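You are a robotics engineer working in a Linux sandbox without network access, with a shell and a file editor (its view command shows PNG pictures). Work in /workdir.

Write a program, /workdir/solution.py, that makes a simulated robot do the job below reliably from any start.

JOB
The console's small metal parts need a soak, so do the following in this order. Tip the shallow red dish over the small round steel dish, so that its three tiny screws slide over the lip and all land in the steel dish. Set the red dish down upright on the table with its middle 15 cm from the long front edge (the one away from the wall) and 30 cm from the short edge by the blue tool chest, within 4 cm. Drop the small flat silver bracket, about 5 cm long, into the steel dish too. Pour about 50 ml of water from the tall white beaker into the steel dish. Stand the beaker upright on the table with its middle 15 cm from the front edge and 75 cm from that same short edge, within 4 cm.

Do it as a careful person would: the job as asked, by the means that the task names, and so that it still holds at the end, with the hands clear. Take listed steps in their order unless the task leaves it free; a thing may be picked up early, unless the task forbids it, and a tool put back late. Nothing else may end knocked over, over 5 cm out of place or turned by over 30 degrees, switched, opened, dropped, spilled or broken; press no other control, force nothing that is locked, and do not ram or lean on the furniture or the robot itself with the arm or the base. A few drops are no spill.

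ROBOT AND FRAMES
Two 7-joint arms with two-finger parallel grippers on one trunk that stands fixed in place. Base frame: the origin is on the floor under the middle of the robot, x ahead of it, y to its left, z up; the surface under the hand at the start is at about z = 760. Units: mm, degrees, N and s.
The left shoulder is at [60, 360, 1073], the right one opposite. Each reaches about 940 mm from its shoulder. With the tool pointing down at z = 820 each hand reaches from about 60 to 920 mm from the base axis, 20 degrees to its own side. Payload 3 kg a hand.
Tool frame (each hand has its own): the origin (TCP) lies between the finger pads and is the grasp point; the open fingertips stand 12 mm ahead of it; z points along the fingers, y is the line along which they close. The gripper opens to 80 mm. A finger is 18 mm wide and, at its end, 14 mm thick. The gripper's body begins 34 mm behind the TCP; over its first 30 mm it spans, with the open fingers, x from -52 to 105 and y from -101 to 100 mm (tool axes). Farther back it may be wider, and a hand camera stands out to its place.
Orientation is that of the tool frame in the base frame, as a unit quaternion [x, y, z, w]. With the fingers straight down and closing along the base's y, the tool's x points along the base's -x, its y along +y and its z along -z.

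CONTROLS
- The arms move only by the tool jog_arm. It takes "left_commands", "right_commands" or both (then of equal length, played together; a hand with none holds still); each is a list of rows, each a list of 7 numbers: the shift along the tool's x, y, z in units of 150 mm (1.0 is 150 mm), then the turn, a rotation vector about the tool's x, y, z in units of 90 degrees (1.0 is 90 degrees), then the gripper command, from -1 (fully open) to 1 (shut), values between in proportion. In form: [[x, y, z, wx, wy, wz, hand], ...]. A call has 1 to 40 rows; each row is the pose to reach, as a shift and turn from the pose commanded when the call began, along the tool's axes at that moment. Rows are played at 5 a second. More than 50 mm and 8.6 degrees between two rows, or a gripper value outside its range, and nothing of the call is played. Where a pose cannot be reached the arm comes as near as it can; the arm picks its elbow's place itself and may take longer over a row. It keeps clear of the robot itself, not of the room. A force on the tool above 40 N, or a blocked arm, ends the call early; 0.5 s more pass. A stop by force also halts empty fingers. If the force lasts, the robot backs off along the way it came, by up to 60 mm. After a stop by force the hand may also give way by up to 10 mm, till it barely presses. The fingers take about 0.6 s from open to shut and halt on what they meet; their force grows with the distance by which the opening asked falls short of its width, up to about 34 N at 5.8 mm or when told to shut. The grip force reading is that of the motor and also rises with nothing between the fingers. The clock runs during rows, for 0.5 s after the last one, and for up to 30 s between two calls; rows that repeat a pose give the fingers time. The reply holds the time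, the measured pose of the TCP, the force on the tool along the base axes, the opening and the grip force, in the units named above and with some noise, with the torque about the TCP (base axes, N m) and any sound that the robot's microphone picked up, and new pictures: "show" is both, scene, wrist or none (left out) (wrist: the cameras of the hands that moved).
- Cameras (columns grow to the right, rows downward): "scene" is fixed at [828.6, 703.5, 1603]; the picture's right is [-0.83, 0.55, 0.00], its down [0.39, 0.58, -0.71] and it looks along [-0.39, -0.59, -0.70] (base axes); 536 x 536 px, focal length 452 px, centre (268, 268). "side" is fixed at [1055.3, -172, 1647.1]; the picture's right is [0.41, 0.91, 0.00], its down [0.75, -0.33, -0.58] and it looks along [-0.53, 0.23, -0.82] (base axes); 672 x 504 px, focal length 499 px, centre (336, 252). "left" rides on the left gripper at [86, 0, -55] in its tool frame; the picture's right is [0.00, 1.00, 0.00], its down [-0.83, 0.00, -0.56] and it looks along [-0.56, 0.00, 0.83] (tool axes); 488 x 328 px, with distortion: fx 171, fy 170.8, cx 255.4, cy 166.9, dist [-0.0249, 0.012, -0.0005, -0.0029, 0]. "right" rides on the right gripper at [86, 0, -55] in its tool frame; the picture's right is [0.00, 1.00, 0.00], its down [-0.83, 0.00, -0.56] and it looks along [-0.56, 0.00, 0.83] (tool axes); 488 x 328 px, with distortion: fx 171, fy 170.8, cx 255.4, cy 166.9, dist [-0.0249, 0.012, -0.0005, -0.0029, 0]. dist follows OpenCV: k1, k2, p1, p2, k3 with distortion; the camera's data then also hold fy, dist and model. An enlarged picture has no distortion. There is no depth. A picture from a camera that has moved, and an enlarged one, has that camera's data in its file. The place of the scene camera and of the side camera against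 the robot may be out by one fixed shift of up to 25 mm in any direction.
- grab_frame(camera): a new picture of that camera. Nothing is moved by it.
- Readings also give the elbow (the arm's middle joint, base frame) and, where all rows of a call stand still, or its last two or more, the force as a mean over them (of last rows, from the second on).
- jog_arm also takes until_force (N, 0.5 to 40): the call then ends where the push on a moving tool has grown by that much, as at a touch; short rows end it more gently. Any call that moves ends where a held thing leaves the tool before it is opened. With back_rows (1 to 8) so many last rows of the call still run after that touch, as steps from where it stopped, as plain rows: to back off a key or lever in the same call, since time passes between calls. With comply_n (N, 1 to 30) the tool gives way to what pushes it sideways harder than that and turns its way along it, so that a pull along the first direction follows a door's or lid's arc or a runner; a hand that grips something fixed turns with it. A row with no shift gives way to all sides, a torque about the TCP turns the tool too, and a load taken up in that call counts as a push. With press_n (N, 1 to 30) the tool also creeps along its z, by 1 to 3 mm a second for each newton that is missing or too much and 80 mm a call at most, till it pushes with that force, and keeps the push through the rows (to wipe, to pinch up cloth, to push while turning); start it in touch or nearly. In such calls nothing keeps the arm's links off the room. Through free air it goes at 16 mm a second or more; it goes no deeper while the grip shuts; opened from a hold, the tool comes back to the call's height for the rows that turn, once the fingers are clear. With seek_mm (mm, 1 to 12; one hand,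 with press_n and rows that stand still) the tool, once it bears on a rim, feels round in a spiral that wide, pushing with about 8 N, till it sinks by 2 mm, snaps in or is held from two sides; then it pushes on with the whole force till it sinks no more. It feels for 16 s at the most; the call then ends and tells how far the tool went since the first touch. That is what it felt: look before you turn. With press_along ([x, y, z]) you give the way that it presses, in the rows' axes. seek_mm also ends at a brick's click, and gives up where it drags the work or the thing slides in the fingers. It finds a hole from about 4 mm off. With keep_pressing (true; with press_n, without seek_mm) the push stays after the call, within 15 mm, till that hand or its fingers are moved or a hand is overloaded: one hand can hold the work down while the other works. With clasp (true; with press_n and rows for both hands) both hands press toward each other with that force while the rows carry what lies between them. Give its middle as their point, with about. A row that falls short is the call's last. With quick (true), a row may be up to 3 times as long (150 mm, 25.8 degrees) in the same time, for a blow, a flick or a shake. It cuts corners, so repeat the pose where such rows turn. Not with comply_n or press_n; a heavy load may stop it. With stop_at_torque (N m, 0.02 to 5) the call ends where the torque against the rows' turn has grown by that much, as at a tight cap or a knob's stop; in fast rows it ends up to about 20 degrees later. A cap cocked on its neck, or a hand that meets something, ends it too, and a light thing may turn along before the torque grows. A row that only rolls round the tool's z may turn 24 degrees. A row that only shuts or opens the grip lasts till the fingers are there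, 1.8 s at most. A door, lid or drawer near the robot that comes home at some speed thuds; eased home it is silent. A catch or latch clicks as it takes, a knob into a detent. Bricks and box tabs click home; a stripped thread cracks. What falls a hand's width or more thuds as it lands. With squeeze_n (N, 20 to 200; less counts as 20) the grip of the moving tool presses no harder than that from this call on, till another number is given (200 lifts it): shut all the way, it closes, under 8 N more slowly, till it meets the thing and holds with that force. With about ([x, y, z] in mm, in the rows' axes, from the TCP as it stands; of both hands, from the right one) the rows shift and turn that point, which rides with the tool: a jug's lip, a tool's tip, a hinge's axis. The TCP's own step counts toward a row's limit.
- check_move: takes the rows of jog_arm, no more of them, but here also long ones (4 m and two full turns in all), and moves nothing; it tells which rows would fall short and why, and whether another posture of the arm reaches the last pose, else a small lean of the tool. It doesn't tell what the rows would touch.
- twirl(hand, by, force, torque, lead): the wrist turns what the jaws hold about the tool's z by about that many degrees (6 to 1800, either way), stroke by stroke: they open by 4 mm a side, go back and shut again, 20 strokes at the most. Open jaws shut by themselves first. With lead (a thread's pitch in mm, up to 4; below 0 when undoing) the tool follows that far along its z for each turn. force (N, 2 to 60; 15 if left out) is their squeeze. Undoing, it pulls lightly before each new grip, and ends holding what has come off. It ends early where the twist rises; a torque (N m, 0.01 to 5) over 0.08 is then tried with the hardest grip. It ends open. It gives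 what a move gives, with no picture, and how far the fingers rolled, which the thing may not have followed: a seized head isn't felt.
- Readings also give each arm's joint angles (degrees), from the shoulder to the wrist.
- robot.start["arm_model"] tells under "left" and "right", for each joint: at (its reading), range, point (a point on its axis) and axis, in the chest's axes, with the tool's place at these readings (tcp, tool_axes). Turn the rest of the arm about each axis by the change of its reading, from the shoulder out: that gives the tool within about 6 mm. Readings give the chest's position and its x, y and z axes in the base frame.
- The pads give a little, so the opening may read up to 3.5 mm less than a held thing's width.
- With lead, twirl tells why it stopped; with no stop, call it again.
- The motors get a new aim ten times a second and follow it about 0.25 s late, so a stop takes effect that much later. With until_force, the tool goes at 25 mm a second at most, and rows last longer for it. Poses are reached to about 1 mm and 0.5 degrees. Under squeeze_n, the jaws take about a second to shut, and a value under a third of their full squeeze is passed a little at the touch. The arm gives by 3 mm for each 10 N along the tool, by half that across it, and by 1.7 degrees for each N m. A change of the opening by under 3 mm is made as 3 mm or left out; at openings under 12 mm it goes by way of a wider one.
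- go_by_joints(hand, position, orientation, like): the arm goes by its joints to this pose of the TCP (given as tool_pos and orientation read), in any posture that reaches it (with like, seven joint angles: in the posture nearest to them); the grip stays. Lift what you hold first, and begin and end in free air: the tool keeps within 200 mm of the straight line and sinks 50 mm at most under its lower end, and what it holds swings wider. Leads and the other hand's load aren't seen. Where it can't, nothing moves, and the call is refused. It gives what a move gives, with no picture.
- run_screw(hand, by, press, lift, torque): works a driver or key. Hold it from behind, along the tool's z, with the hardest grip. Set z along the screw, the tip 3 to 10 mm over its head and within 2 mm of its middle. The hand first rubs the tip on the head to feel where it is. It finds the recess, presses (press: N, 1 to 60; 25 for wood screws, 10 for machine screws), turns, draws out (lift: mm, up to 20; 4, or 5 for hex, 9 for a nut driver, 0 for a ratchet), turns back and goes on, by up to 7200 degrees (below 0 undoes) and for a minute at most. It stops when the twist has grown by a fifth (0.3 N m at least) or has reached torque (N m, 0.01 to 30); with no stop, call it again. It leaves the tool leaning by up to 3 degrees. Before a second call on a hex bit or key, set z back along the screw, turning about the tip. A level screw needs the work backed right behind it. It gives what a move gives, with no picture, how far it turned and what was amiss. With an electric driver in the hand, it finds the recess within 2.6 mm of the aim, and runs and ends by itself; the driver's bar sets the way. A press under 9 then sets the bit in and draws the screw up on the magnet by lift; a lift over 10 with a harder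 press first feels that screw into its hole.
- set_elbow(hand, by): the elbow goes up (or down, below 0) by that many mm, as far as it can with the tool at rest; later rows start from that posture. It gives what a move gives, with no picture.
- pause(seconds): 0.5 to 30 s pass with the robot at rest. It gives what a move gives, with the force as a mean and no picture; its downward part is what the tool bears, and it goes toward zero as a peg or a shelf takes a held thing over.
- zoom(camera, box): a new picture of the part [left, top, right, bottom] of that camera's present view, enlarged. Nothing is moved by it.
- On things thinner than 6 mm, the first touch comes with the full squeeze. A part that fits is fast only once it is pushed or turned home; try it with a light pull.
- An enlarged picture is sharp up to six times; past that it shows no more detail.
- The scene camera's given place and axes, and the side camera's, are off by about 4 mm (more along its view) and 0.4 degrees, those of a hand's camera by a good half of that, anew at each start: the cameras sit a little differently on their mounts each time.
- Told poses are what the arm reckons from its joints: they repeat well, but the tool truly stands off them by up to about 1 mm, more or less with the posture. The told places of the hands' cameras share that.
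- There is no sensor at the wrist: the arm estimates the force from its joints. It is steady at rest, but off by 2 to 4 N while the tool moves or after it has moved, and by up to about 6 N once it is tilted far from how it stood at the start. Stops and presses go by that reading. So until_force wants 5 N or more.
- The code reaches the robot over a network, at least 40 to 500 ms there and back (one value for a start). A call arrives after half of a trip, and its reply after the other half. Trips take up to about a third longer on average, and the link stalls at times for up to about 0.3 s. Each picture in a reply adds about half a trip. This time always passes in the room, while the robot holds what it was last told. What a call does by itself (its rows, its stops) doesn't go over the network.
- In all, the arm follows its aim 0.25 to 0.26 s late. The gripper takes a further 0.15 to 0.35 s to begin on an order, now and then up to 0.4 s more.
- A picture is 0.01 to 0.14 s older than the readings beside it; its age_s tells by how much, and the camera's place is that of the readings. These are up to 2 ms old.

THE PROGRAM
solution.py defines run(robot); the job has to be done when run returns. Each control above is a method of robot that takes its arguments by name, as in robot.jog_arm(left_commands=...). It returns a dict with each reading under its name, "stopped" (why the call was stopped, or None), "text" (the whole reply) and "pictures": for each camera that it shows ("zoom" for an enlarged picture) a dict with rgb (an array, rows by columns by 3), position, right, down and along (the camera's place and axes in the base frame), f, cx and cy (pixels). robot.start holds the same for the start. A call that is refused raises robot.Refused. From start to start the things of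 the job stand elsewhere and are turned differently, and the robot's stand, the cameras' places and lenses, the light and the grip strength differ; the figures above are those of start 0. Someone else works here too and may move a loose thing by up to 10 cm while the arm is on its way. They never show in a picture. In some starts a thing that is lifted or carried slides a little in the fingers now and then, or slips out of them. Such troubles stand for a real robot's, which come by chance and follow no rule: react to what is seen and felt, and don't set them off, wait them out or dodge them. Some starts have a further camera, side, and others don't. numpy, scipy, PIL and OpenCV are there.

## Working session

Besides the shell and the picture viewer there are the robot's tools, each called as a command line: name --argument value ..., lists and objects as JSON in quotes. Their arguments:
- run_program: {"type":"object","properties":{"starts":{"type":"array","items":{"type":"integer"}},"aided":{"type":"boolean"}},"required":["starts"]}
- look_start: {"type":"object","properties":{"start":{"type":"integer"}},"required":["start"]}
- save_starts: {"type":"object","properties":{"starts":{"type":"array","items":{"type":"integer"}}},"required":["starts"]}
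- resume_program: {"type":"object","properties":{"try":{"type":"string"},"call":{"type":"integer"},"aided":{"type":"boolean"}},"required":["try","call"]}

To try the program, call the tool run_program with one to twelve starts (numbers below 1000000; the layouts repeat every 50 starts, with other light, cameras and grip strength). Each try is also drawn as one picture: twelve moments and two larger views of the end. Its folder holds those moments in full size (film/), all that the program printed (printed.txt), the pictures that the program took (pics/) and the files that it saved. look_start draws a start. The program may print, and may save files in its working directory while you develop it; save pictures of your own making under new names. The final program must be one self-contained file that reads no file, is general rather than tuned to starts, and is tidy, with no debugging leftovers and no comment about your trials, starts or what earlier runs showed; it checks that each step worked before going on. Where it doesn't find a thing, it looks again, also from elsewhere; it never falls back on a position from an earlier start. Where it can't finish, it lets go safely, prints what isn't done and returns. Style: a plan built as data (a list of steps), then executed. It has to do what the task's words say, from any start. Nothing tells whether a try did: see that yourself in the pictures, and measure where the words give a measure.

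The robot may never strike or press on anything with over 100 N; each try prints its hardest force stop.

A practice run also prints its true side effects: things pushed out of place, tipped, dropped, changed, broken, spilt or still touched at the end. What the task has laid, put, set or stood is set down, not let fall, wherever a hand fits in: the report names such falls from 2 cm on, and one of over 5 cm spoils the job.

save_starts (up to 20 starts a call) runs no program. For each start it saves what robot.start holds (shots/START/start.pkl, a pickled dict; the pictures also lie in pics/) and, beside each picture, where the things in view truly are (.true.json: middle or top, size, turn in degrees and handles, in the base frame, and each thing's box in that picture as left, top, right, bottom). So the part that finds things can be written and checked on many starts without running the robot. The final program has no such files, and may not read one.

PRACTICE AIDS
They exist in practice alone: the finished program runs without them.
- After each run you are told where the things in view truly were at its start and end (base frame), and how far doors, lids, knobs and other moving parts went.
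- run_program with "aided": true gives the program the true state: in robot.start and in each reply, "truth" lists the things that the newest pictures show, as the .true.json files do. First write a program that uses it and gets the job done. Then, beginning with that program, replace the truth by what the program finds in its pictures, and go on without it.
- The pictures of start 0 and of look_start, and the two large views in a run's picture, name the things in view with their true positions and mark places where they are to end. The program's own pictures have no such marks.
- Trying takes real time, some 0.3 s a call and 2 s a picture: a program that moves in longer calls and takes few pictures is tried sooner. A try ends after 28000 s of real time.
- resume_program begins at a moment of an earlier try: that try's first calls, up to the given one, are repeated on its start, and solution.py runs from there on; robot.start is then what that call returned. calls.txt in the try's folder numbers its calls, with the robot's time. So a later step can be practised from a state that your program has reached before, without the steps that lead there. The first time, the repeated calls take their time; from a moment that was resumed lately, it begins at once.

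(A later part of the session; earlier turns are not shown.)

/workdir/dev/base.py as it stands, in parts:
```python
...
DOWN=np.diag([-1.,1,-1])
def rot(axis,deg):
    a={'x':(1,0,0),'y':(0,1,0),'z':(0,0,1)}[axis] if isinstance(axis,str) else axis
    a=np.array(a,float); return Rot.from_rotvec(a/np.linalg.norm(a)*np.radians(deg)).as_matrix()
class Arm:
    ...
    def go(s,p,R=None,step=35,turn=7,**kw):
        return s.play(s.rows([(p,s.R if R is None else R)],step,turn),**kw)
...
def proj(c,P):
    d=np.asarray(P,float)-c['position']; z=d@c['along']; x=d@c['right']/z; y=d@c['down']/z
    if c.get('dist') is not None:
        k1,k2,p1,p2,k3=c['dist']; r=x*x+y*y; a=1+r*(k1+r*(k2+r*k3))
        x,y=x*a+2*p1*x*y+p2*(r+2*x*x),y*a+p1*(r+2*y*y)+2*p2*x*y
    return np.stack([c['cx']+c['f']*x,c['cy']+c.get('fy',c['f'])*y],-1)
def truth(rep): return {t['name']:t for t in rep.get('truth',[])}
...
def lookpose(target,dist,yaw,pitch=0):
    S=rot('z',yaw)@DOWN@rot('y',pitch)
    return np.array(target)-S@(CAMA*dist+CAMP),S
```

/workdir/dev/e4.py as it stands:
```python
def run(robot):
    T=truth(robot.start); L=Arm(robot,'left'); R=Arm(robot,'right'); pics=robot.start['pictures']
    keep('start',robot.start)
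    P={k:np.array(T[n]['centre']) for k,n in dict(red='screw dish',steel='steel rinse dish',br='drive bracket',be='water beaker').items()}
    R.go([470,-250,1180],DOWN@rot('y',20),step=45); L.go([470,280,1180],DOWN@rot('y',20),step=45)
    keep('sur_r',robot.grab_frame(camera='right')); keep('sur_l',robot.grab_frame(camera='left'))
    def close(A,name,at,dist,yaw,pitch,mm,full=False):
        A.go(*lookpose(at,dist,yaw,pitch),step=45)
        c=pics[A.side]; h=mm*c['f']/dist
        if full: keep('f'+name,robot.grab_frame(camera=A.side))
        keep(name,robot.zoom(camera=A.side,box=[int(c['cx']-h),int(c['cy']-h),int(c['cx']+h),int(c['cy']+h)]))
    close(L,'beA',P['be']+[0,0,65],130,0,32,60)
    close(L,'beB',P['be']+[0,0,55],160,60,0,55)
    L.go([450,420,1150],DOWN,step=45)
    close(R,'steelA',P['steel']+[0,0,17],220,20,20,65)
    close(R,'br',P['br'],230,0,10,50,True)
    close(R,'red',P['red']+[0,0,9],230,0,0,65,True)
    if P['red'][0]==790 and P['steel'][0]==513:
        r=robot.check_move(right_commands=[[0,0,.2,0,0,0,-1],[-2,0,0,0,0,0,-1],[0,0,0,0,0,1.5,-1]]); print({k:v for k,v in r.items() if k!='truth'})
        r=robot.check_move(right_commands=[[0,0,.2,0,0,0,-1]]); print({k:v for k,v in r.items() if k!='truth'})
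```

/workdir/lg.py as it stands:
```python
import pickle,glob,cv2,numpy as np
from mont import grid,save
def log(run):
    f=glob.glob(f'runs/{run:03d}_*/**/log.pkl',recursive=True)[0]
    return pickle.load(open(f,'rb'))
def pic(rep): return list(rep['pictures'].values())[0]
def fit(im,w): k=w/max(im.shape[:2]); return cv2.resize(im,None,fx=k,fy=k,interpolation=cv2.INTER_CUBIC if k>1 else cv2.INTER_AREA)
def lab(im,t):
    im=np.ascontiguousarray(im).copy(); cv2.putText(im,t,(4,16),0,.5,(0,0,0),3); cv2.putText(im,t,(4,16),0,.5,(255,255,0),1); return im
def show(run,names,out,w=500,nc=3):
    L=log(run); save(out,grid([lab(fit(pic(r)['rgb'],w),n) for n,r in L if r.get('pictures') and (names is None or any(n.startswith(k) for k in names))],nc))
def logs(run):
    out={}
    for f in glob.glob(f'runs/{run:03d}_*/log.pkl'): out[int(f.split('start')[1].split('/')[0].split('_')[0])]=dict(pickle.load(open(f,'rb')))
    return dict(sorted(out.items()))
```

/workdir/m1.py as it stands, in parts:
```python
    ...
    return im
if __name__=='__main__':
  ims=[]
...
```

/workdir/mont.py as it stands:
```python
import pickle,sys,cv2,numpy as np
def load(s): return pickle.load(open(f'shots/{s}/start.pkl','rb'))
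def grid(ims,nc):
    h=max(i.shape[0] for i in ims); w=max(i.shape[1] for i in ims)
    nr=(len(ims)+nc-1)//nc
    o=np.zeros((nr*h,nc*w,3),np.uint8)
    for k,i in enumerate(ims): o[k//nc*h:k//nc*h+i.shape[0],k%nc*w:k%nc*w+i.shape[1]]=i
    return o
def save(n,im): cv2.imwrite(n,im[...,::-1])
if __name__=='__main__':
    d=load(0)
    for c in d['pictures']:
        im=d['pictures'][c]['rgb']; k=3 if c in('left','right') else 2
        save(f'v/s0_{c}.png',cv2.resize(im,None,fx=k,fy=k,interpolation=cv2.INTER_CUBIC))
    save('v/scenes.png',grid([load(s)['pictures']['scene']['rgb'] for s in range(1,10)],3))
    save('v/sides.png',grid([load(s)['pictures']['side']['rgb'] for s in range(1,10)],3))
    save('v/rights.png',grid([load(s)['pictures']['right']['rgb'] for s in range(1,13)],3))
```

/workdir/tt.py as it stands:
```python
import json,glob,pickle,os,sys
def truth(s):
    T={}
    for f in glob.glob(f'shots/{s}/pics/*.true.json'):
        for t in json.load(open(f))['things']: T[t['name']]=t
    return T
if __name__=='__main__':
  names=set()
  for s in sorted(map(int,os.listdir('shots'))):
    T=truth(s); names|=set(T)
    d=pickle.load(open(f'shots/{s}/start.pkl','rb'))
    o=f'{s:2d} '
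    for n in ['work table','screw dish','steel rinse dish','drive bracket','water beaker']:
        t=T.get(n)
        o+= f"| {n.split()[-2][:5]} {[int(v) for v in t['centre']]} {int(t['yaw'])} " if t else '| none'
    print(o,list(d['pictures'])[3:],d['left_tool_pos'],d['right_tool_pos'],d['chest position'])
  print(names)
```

View /workdir/v/a.png

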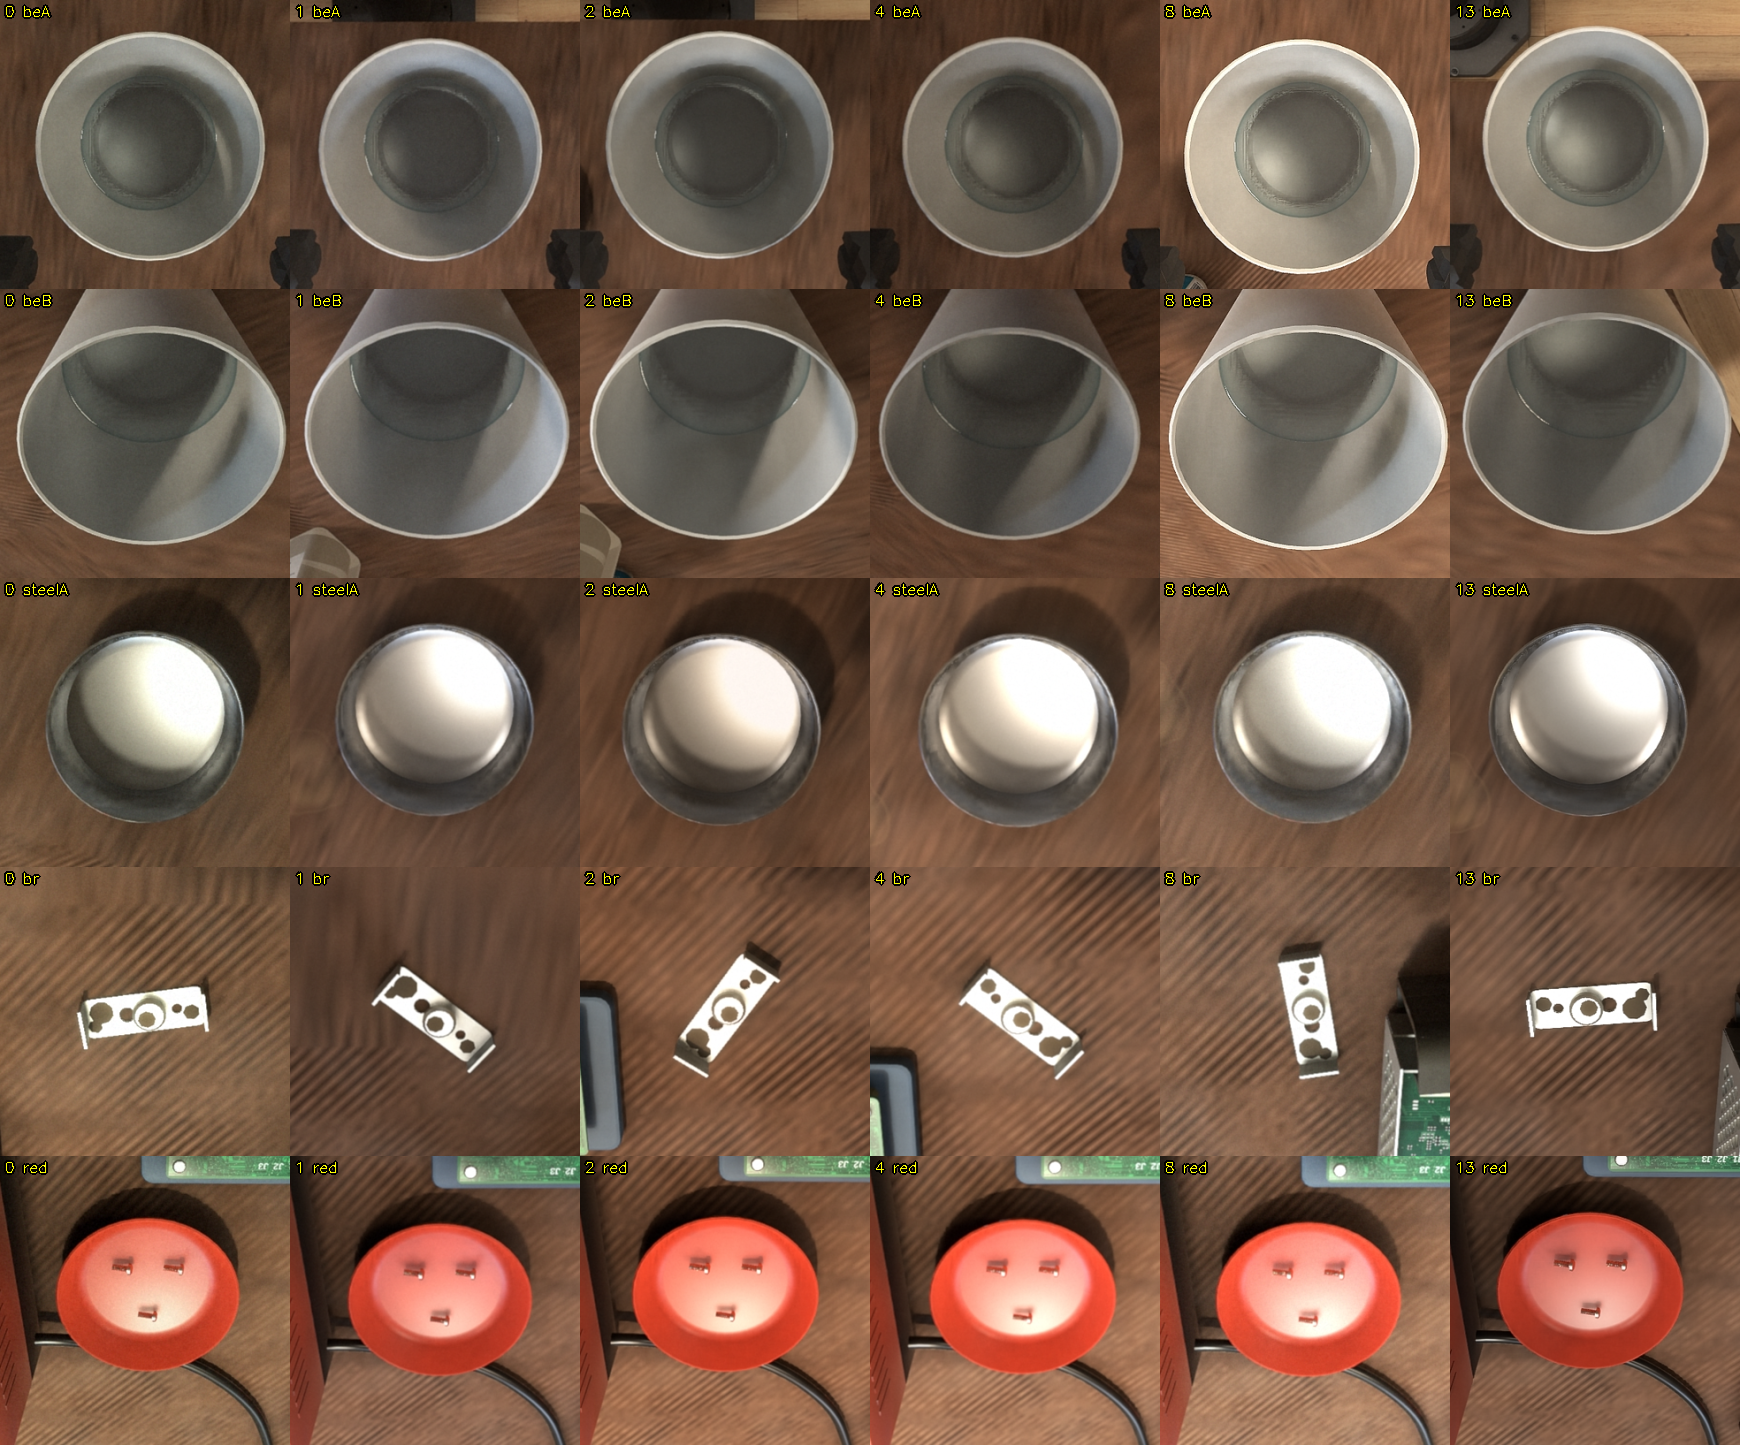

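View /workdir/v/b.png

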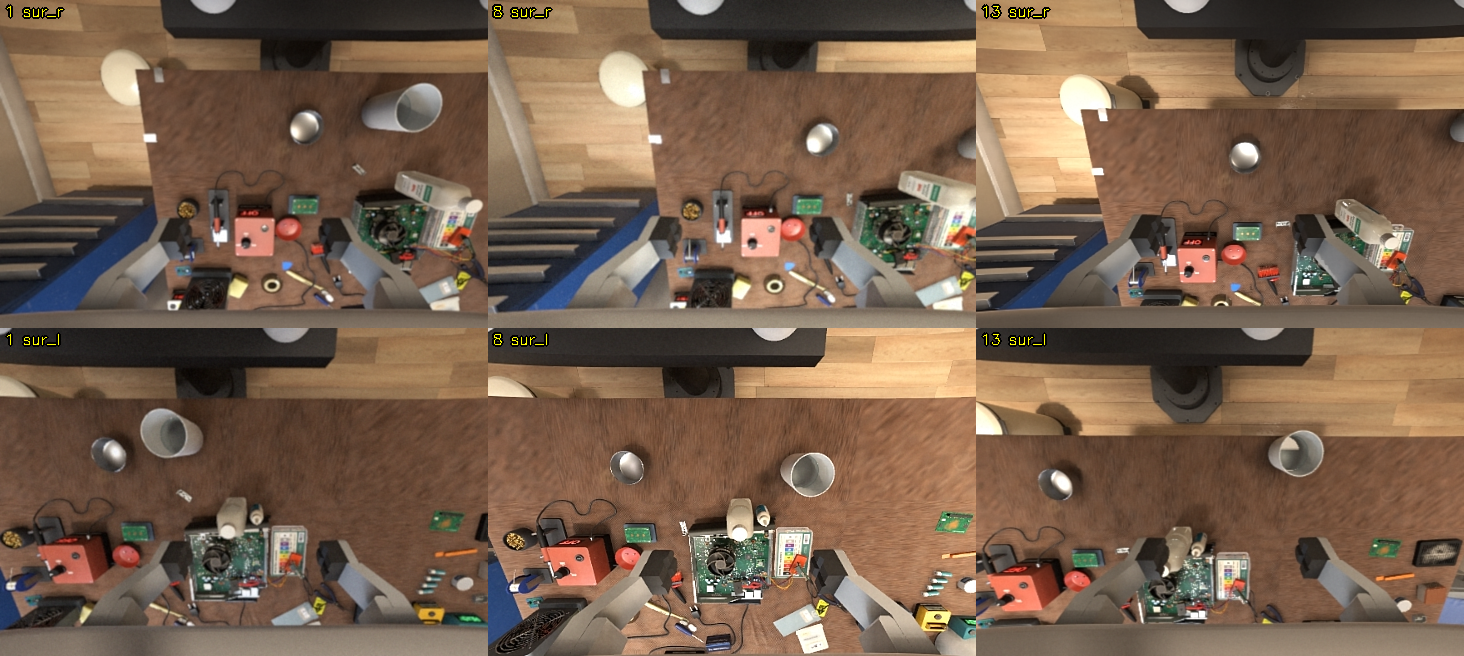

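```bash
cd /workdir && cat > m2.py <<'E'
from lg import *
import sys; sys.path.insert(0,'dev')
from base import *
from scipy.optimize import least_squares
from scipy.ndimage import gaussian_filter1d as g1
def sample(c,P):
    uv=proj(c,P).astype(np.float32)-.5
    return cv2.remap(np.log(c['rgb'].astype(np.float32)+8),uv[...,0],uv[...,1],cv2.INTER_LINEAR,borderMode=cv2.BORDER_REPLICATE)
A=np.linspace(0,2*np.pi,180,endpoint=False); U=np.stack([np.cos(A),np.sin(A),0*A],-1)
def fitrim(c,ctr,r,w):
    ctr=np.array(ctr,float)
    for span in (8,3,1.5):
        o=np.linspace(-span,span,81)
        S=sample(c,ctr+U[:,None]*(r+o)[None,:,None])@np.array(w,float)
        G=-g1(S,.35/(o[1]-o[0]),1,order=1); k=G.argmax(1)
        rays=ctr+U*(r+o[k])[:,None]-c['position']
        def res(x):
            P=c['position']+rays*((x[2]-c['position'][2])/rays[:,2])[:,None]
            return np.linalg.norm(P-x,axis=1)-r
        ctr=least_squares(res,ctr,loss='cauchy',f_scale=span/6).x
    return ctr,np.mean(abs(res(ctr))<.5)
if __name__=='__main__':
    D=logs(6); ims=[]
    for s,d in D.items():
        T=truth(d['start']); o=f'{s}'
        for n,t,z,r,w in (('beA','water beaker',890,47.5,(0,0,1)),('beB','water beaker',890,47.5,(0,0,1)),('steelA','steel rinse dish',795,44,(-1,0,1)),('red','screw dish',779,41.2,(1,-1,0))):
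            c=pic(d[n]); p=np.array([*T[t]['centre'][:2],z]); q,ok=fitrim(c,p,r,w)
            M=np.array([c['right'],c['down'],c['along']])
            o+=f' | {n} {np.round(M@(q-p),1)} {ok:.2f}'
            if n[:2]=='be' and s in(0,1,8):
                dep=np.arange(40,130,.25); rr=45.5-dep*.03
                S=sample(c,q+U[None]*rr[:,None,None]-np.array([0,0,1])*dep[:,None,None])
                lum=S.mean(-1); lum=lum-g1(lum,20,0); ch=S[...,1:].mean(-1)-S[...,0]; ch=ch-np.median(ch)
                ims+=[lab(np.repeat(np.clip(128+np.hstack([lum*900,ch*1200]),0,255).astype(np.uint8)[...,None],3,2),f'{s}{n}')]
        print(o)
    save('v/a.png',fit(grid(ims[0::2]+ims[1::2],3),1500))
E
python3 m2.py
```

```text
0 | beA [ 3.3  1.8 -2. ] 1.00 | beB [ 2.4  2.  -1.8] 0.97 | steelA [-0.9  1.3 -2.5] 1.00 | red [-0.7  0.1 -3.4] 0.91
1 | beA [0.6 0.  1.7] 1.00 | beB [-0.5  0.8  1.8] 0.92 | steelA [-0.8  2.3 -3.7] 1.00 | red [-1.3  1.  -3.5] 0.88
2 | beA [-1.2 -0.3 -0.5] 1.00 | beB [-1.3 -0.6 -0.8] 0.96 | steelA [-0.2  0.9 -5.3] 1.00 | red [ 0.2 -0.2 -5.9] 0.89
4 | beA [-1.1  0.   2.8] 1.00 | beB [-1.7  0.8  2.6] 0.96 | steelA [ 1.9  3.2 -6.2] 1.00 | red [ 2.4  1.9 -6.9] 0.88
8 | beA [ 0.4  3.2 -6.2] 1.00 | beB [-0.3  3.8 -5.8] 0.95 | steelA [ 0.3  1.7 -3.9] 0.99 | red [ 0.6  0.4 -4.1] 0.89
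13 | beA [ 0.  -3.1 -0.6] 1.00 | beB [-0.2 -3.3 -0.9] 0.83 | steelA [-2.5 -0.9 -3.8] 1.00 | red [-2.4 -1.8 -4.3] 0.88
```

View /workdir/v/a.png

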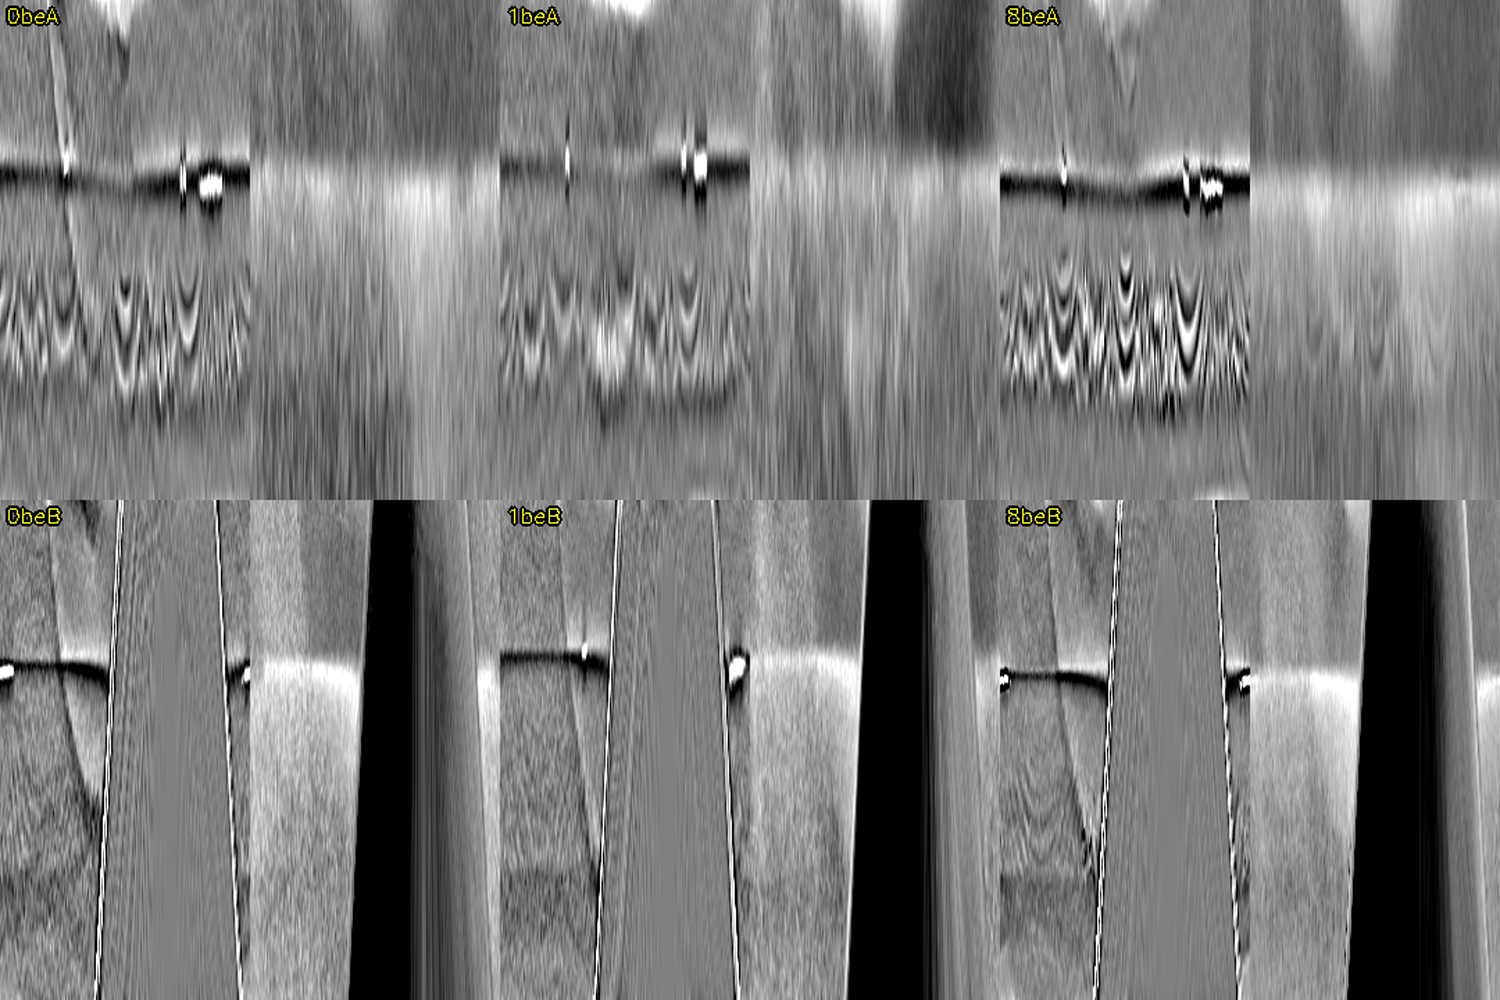

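```bash
cd /workdir && cat > dev/e5.py <<'E'
def run(robot):
    L=Arm(robot,'left'); R=Arm(robot,'right')
    R.go([450,-480,1120],DOWN,step=45); L.go([470,380,1120],DOWN,step=45)
    why={}
    def ok(A,ps):
        rows=[[*map(float,A.R.T@(np.array(p)-A.p)/150),*map(float,Rot.from_matrix(A.R.T@S).as_rotvec()/(np.pi/2)),-1] for p,S in ps]
        try: t=robot.check_move(**{A.side+'_commands':rows})['text']
        except robot.Refused as e: t='refused: (: '+str(e)
        if 'every row' in t: return ' . '
        k=t.split('(')[1].split(':')[1].split(';')[0]
        return '%2s'%t.split('(row ')[-1].split(':')[0][:2]+why.setdefault(k,chr(97+len(why)))
    yaws=range(-210,121,30); out=open('o.txt','w')
    def pr(*a): print(*a,file=out)
    pr(' '*22,' '.join('%3d'%(y/10) for y in yaws))
    for b in ((269,350),(285,514),(323,273),(369,123),(601,365)):
        top=np.array([*b,890.])
        for sg in (1,-1):
            o=[]
            for y in yaws:
                G=rot('z',y)@DOWN; tcp=top+rot('z',y)@[0,46*sg,-24]
                o.append(ok(L,[(L.p,rot('z',y/2)@DOWN),(L.p,G),(tcp+[0,0,70],G),(tcp,G)]))
            pr('grasp %-12s %3d'%(b,sg),' '.join(o))
        pr('look  %-12s    '%(b,),' '.join(ok(L,[(L.p,rot('z',y/2)@DOWN),lookpose(top,170,y,5)]) for y in yaws))
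    for st in ((300,-86),(371,86),(502,-210),(581,-50),(389,-155),(514,33)):
        at=np.array([*st,0.])
        for sg in (1,-1):
            o=[]
            for y in yaws:
                lip=DOWN.T@np.array([48,-46*sg,24.])
                def pose(t,z):
                    S=rot('z',y)@rot('y',t)@DOWN; return at+[0,0,z]+rot('z',y)@[-12,0,0]-S@lip,S
                o.append(ok(L,[(L.p,rot('z',y/2)@DOWN),([450,250,930],rot('z',y)@DOWN),pose(0,945),pose(25,910),pose(50,860),pose(68,825)]))
            pr('pour  %-12s %3d'%(st,sg),' '.join(o))
    yaws=range(-60,91,15); pr(' '*22,' '.join('%3d'%(y) for y in yaws))
    for st in ((300,-86),(371,86),(502,-210),(581,-50),(389,-155),(514,33)):
        at=np.array([*st,0.]); o=[]
        G0=rot('x',-22)@DOWN; lip=G0.T@np.array([0,-82,0])
        for y in yaws:
            def pose(t,z):
                S=rot('z',y)@rot('x',t)@G0; return at+[0,0,z]+rot('z',y)@[0,10,0]-S@lip,S
            o.append(ok(R,[([700,-100,900],G0),pose(0,900),pose(35,830),pose(70,810),pose(105,810)]))
        pr('tip   %-12s    '%(st,),' '.join(o))
    for g in ((360,-220),(360,-370),(510,-370),(510,-220)):
        pr('set   %-12s    '%(g,),' '.join(ok(R,[([450,-100,900],G0)]+[(np.array([*g,z])+rot('z',y)@[0,41,0],rot('z',y)@G0) for z in (880,780)]) for y in yaws))
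    pr(why)
E
cat dev/base.py dev/e5.py > solution.py
```

```text
(no output)
```

run_program --starts '[37]' --aided true

```text
start 37: the program ran to its end; ended at 56 s after 436 calls; force stops 0; side effects: none; picture: runs/007_start37/film.png
truly, at the start (base frame, mm): screw dish middle [690.0, -90.0, 770.0], turned -90.0 degrees; steel rinse dish middle [440.0, 44.0, 778.0], turned 112.0 degrees; work table middle [730.0, 350.0, 383.0], turned -90.0 degrees; drive bracket middle [542.0, 48.0, 765.0], turned 156.0 degrees; water beaker middle [269.0, 350.0, 825.0], turned -109.0 degrees; alcohol bottle cap middle [524.0, 272.0, 924.0], turned -89.0 degrees; soldering station power key middle [640.0, -172.0, 846.0], slid to -0.0 (shut 0.0, open 2.0); temperature dial middle [682.0, -224.0, 853.0], turned to -120.0 degrees (shut -120.0, open 120.0); flux bottle nozzle cap middle [530.0, 334.0, 857.0], turned -90.0 degrees; isopropyl alcohol bottle middle [524.0, 272.0, 844.0], turned -89.0 degrees; soldering station middle [670.0, -200.0, 802.0], turned -90.0 degrees; flux bottle middle [530.0, 334.0, 803.0], turned -90.0 degrees; console front cover middle [580.0, 251.0, 785.0], turned -90.0 degrees; soldering iron middle [657.0, -315.0, 800.0], turned 0.0 degrees; soldering iron lead middle [530.0, -206.0, 769.0]; cooling fan rotor middle [675.0, 213.0, 813.0], turned to -0.0 degrees (shut 0.0, open 360.0)
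truly, at the end (base frame, mm): screw dish middle [690.0, -90.0, 770.0], turned -90.0 degrees; steel rinse dish middle [440.0, 44.0, 778.0], turned 112.0 degrees; work table middle [730.0, 350.0, 383.0], turned -90.0 degrees; drive bracket middle [542.0, 48.0, 765.0], turned 156.0 degrees; water beaker middle [269.0, 350.0, 825.0], turned -109.0 degrees; alcohol bottle cap middle [524.0, 272.0, 924.0], turned -89.0 degrees; flux bottle nozzle cap middle [530.0, 334.0, 857.0], turned -90.0 degrees; isopropyl alcohol bottle middle [524.0, 272.0, 844.0], turned -89.0 degrees; flux bottle middle [530.0, 334.0, 803.0], turned -90.0 degrees; console front cover middle [580.0, 251.0, 785.0], turned -90.0 degrees; yellow jumper wire middle [718.0, 377.0, 835.0]; red jumper wire middle [722.0, 366.0, 829.0]; brass wool middle [620.0, -410.0, 782.0], slid to -0.0 (shut 0.0, open 12.0); black jumper wire middle [724.0, 373.0, 830.0]; resistor bundle middle [607.0, 443.0, 765.0], turned -88.0 degrees; green jumper wire middle [716.0, 363.0, 822.0]
truly, parts that move: soldering station power key slides from 0 (shut) to 2 (open) mm: -0 at the start, -0 to -0 on the way, -0 at the end; temperature dial turns from -120 (shut) to 120 (open) degrees: -120 at the start, -120 to -120 on the way, -120 at the end; cooling fan rotor turns from 0 (shut) to 360 (open) degrees: -0 at the start, -0 to -0 on the way, -0 at the end; brass wool slides from 0 (shut) to 12 (open) mm: -0 at the start, -0 to -0 on the way, -0 at the end
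```

```bash
cd /workdir && cat runs/007*/o.txt
```

```text
                       -21 -18 -15 -12  -9  -6  -3   0   3   6   9  12
grasp (269, 350)     1  3a  3b  3b  4a  4a  4a  3b  3b  3a  3a  3a  3a
grasp (269, 350)    -1  3a  3b  3a  3c  3b  3a  3b  3a  3c  4a  4a  4a
look  (269, 350)        2a  2a  2a  2b  2b  2a  .   .   .   2a  2a  2a
grasp (285, 514)     1  3a  3b  4b  .   .   .   .   .   .   4a  3a  3a
grasp (285, 514)    -1  .   .   .   4d  3a  3b  3b  4a  .   .   .   . 
look  (285, 514)        .   .   .   .   .   .   .   .   .   .   .   . 
grasp (323, 273)     1  3b  .   .   .   .   .   .   .   4b  3a  3a  4a
grasp (323, 273)    -1  .   4b  3b  3a  3a  4a  .   .   .   .   .   . 
look  (323, 273)        .   2e  .   .   .   .   .   .   .   .   .   . 
grasp (369, 123)     1  3e  .   .   .   .   .   .   .   .   .   .   . 
grasp (369, 123)    -1  3e  .   .   .   .   .   .   .   .   .   .   . 
look  (369, 123)        2f  2e  .   .   .   .   .   .   .   .   .   . 
grasp (601, 365)     1  .   .   .   .   .   .   .   .   .   .   .   . 
grasp (601, 365)    -1  .   .   .   .   .   .   .   .   .   .   .   . 
look  (601, 365)        .   2f  .   .   .   .   .   .   .   .   .   . 
pour  (300, -86)     1  3e  4f  .   .   .   .   .   .   .   .   .   3b
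pour  (300, -86)    -1  3e  4f  .   .   .   .   .   .   .   .   .   3e
pour  (371, 86)      1  3e  4f  .   .   .   .   .   .   .   .   .   . 
pour  (371, 86)     -1  3e  4f  .   .   .   .   .   .   .   .   .   . 
pour  (502, -210)    1  3e  4f  .   6g  5g  5g  5g  6g  .   .   3f  3e
pour  (502, -210)   -1  3e  4f  .   .   6g  5g  5g  5g  .   .   3f  3f
pour  (581, -50)     1  3e  4f  .   .   6g  6g  6g  .   .   .   .   3f
pour  (581, -50)    -1  3e  4f  .   .   .   6g  6g  6g  .   .   .   3f
pour  (389, -155)    1  3e  4f  .   .   .   .   .   .   .   .   .   3e
pour  (389, -155)   -1  3e  4f  .   .   .   .   .   .   .   .   .   3e
pour  (514, 33)      1  3e  4f  .   .   .   .   .   .   .   .   .   . 
pour  (514, 33)     -1  3e  4f  .   .   .   .   .   .   .   .   .   . 
                       -60 -45 -30 -15   0  15  30  45  60  75  90
tip   (300, -86)        5h  5i  .   .   .   .   .   .   .   .   . 
tip   (371, 86)         5j  5b  5i  .   .   .   .   .   .   .   . 
tip   (502, -210)       .   .   .   .   .   .   .   .   .   .   . 
tip   (581, -50)        5i  .   .   .   .   .   .   .   .   5g  5g
tip   (389, -155)       5i  .   .   .   .   .   .   .   .   .   . 
tip   (514, 33)         5h  5i  .   .   .   .   .   .   .   .   5g
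set   (360, -220)       .   .   .   .   .   .   .   .   .   .   2c
set   (360, -370)       .   .   .   .   .   .   .   2b  2c  2c  2b
set   (510, -370)       .   .   .   .   .   .   .   .   .   .   . 
set   (510, -220)       .   .   .   .   .   .   .   .   .   .   . 
{' joint 2, 4 at its end ': 'a', " the arm would meet the robot's body": 'b', ' joint 4 at its end ': 'c', ' joint 4, 7 at its end ': 'd', ' joint 2, 7 at its end ': 'e', ' joint 7 at its end ': 'f', ' the arm is stretched': 'g', ' joint 2, 5 at its end ': 'h', ' joint 5 at its end ': 'i', ' joint 6, 7 at its end ': 'j'}
```

```bash
cd /workdir && cat > m3.py <<'E'
from m2 import *
import tt
from mont import load
np.set_printoptions(precision=2,suppress=True)
out={}
for s in range(40):
    d=load(s);T=tt.truth(s); f=np.array(T['work table']['centre'][:2])-[520,870]
    for cam,c in d['pictures'].items():
        def col(P):
            uv=proj(c,P);H,W=c['rgb'].shape[:2]; m=(uv>0).all(-1)&(uv<[W,H]).all(-1)
            if m.mean()<.5: return None
            S=sample(c,P)[m]; return np.median(np.stack([S[:,0]-S[:,1],S[:,1]-S[:,2],S[:,1]],-1),0)
        def patch(x,y,z,w): 
            X,Y=np.meshgrid(np.linspace(-w,w,15),np.linspace(-w,w,15)); return np.stack([x+X,y+Y,z+0*X],-1)
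        cl=col(patch(f[0]+200,f[1]+(300 if cam!='left' else 700),760,90))
        if cl is None: continue
        k='hand' if cam in('left','right') else 'fixed'
        out.setdefault((k,'cloth'),[]).append(cl)
        for n,z in (('screw dish',775),('steel rinse dish',795),('water beaker',890),('isopropyl alcohol bottle',850),('soldering station',844)):
            v=col(patch(*T[n]['centre'][:2],z,25))
            if v is not None: out.setdefault((k,n),[]).append(v-cl)
        v=col(patch(f[0]+200,f[1]-60,760,40))
        if v is not None and cam=='right': out.setdefault((k,'floor'),[]).append(v-cl)
for k in sorted(out):
    if k[0]=='hand' or k[1]=='cloth': print(k,len(out[k]),*np.percentile(out[k],[0,10,50,90,100],0))
E
python3 m3.py; cat > m4.py <<'E'
from m2 import *
D=logs(6)
for s,d in D.items():
    T=truth(d['start']); p=np.array([*T['water beaker']['centre'][:2],890])
    c=pic(d['beA']); q,ok=fitrim(c,p,48,(0,0,1))
    o=np.arange(43,50,.05); S=sample(c,q+U[:,None]*o[None,:,None]).mean(-1); G=np.median(g1(S,3,1,order=1),0)
    txt=f'{s} inner {o[G.argmax()]:.2f} outer {o[G.argmin()]:.2f}'
    c=pic(d['beB']); q,ok=fitrim(c,p,48,(0,0,1))
    away=(q-c['position'])*[1,1,0]; away/=np.linalg.norm(away); V=U[U@away>0.05]
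    dep=np.arange(55,85,.1); best=[]
    for r in np.arange(42,46,.1):
        S=sample(c,q+V[None]*r-np.array([0,0,1])*dep[:,None,None]); G=g1(-S.mean(-1),4,0,order=1); G=np.clip(G,-.004,.004).mean(1); best.append((G.max(),r,dep[G.argmax()]))
    print(txt,np.round(max(best),2)[1:])
L=dict(log(3)); c=pic(L['scene_be']); q,ok=fitrim(c,[449,449,890],48,(0,0,1))
for it in range(3): q,ok=fitrim(c,q,48,(0,0,1))
print(q,ok)
v=(q-c['position'])*[1,1,0]; D0=np.linalg.norm(v); v/=D0; t=np.array([-v[1],v[0],0])
for dep in (20,40,60,80,100,115):
    o=np.arange(38,52,.05); r=[]
    for sg in(1,-1):
        u=sg*t*np.cos(.05)-v*np.sin(.05); S=sample(c,(q-[0,0,dep]+u*o[:,None])[None])[0,:,2]; r.append(o[g1(S,4,order=1).argmin()])
    print(dep,np.round(r,2),np.mean(r))
E
python3 m4.py
```

```text
0 inner 45.80 outer 48.00 [43.5 68.6]
1 inner 45.75 outer 48.00 [44.7 69.6]
2 inner 45.75 outer 48.00 [44.1 74.2]
4 inner 45.70 outer 48.00 [44.  60.2]
8 inner 45.90 outer 48.05 [44.1 71.9]
13 inner 45.85 outer 48.00 [44.6 66.5]
[458.21867275 450.86499121 874.08469729] 0.9666666666666667
20 [47.7  47.65] 47.67499999999945
40 [47.1  47.15] 47.12499999999948
60 [46.45 46.45] 46.44999999999952
80 [45.75 45.9 ] 45.824999999999555
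100 [45.15 45.35] 45.24999999999959
115 [44.6 44.9] 44.749999999999616Traceback (most recent call last):
  File "/workdir/m3.py", line 20, in <module>
    v=col(patch(*T[n]['centre'][:2],z,25))
                 ~^^^
KeyError: 'soldering station'
```

```bash
cd /workdir && sed -i "s/v=col(patch(\*T\[n\]\['centre'\]\[:2\],z,25))/v=col(patch(*T[n]['centre'][:2],z,25)) if n in T else None/" m3.py && python3 m3.py
```

```text
('fixed', 'cloth') 80 [0.12 0.14 4.21] [0.26 0.22 4.37] [0.3  0.26 4.48] [0.34 0.29 4.62] [0.37 0.33 4.81]
('hand', 'cloth') 73 [0.24 0.19 4.08] [0.27 0.23 4.26] [0.31 0.27 4.43] [0.35 0.31 4.62] [0.41 0.37 4.8 ]
('hand', 'floor') 29 [-0.22 -0.02  0.38] [-0.14 -0.01  0.55] [-0.11  0.02  0.68] [-0.1   0.05  0.8 ] [-0.06  0.08  0.87]
('hand', 'isopropyl alcohol bottle') 61 [-0.56 -0.14  0.26] [-0.25 -0.11  0.4 ] [-0.23 -0.09  0.55] [-0.21 -0.07  0.74] [-0.2  -0.06  0.88]
('hand', 'screw dish') 73 [ 0.06 -0.2   0.11] [ 0.23 -0.16  0.2 ] [ 0.32 -0.13  0.35] [ 0.46 -0.1   0.42] [ 0.5  -0.05  0.56]
('hand', 'soldering station') 45 [-0.08 -0.19  0.29] [ 0.01 -0.15  0.34] [ 0.18 -0.11  0.49] [ 0.3  -0.04  0.64] [ 0.32 -0.02  0.69]
('hand', 'steel rinse dish') 53 [-0.28 -0.23  0.  ] [-0.26 -0.21  0.36] [-0.25 -0.18  0.56] [-0.23 -0.15  0.7 ] [-0.22 -0.13  0.8 ]
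('hand', 'water beaker') 24 [-0.31 -0.21 -0.14] [-0.3  -0.19 -0.02] [-0.29 -0.19  0.15] [-0.28 -0.17  0.44] [-0.27 -0.16  0.54]
```

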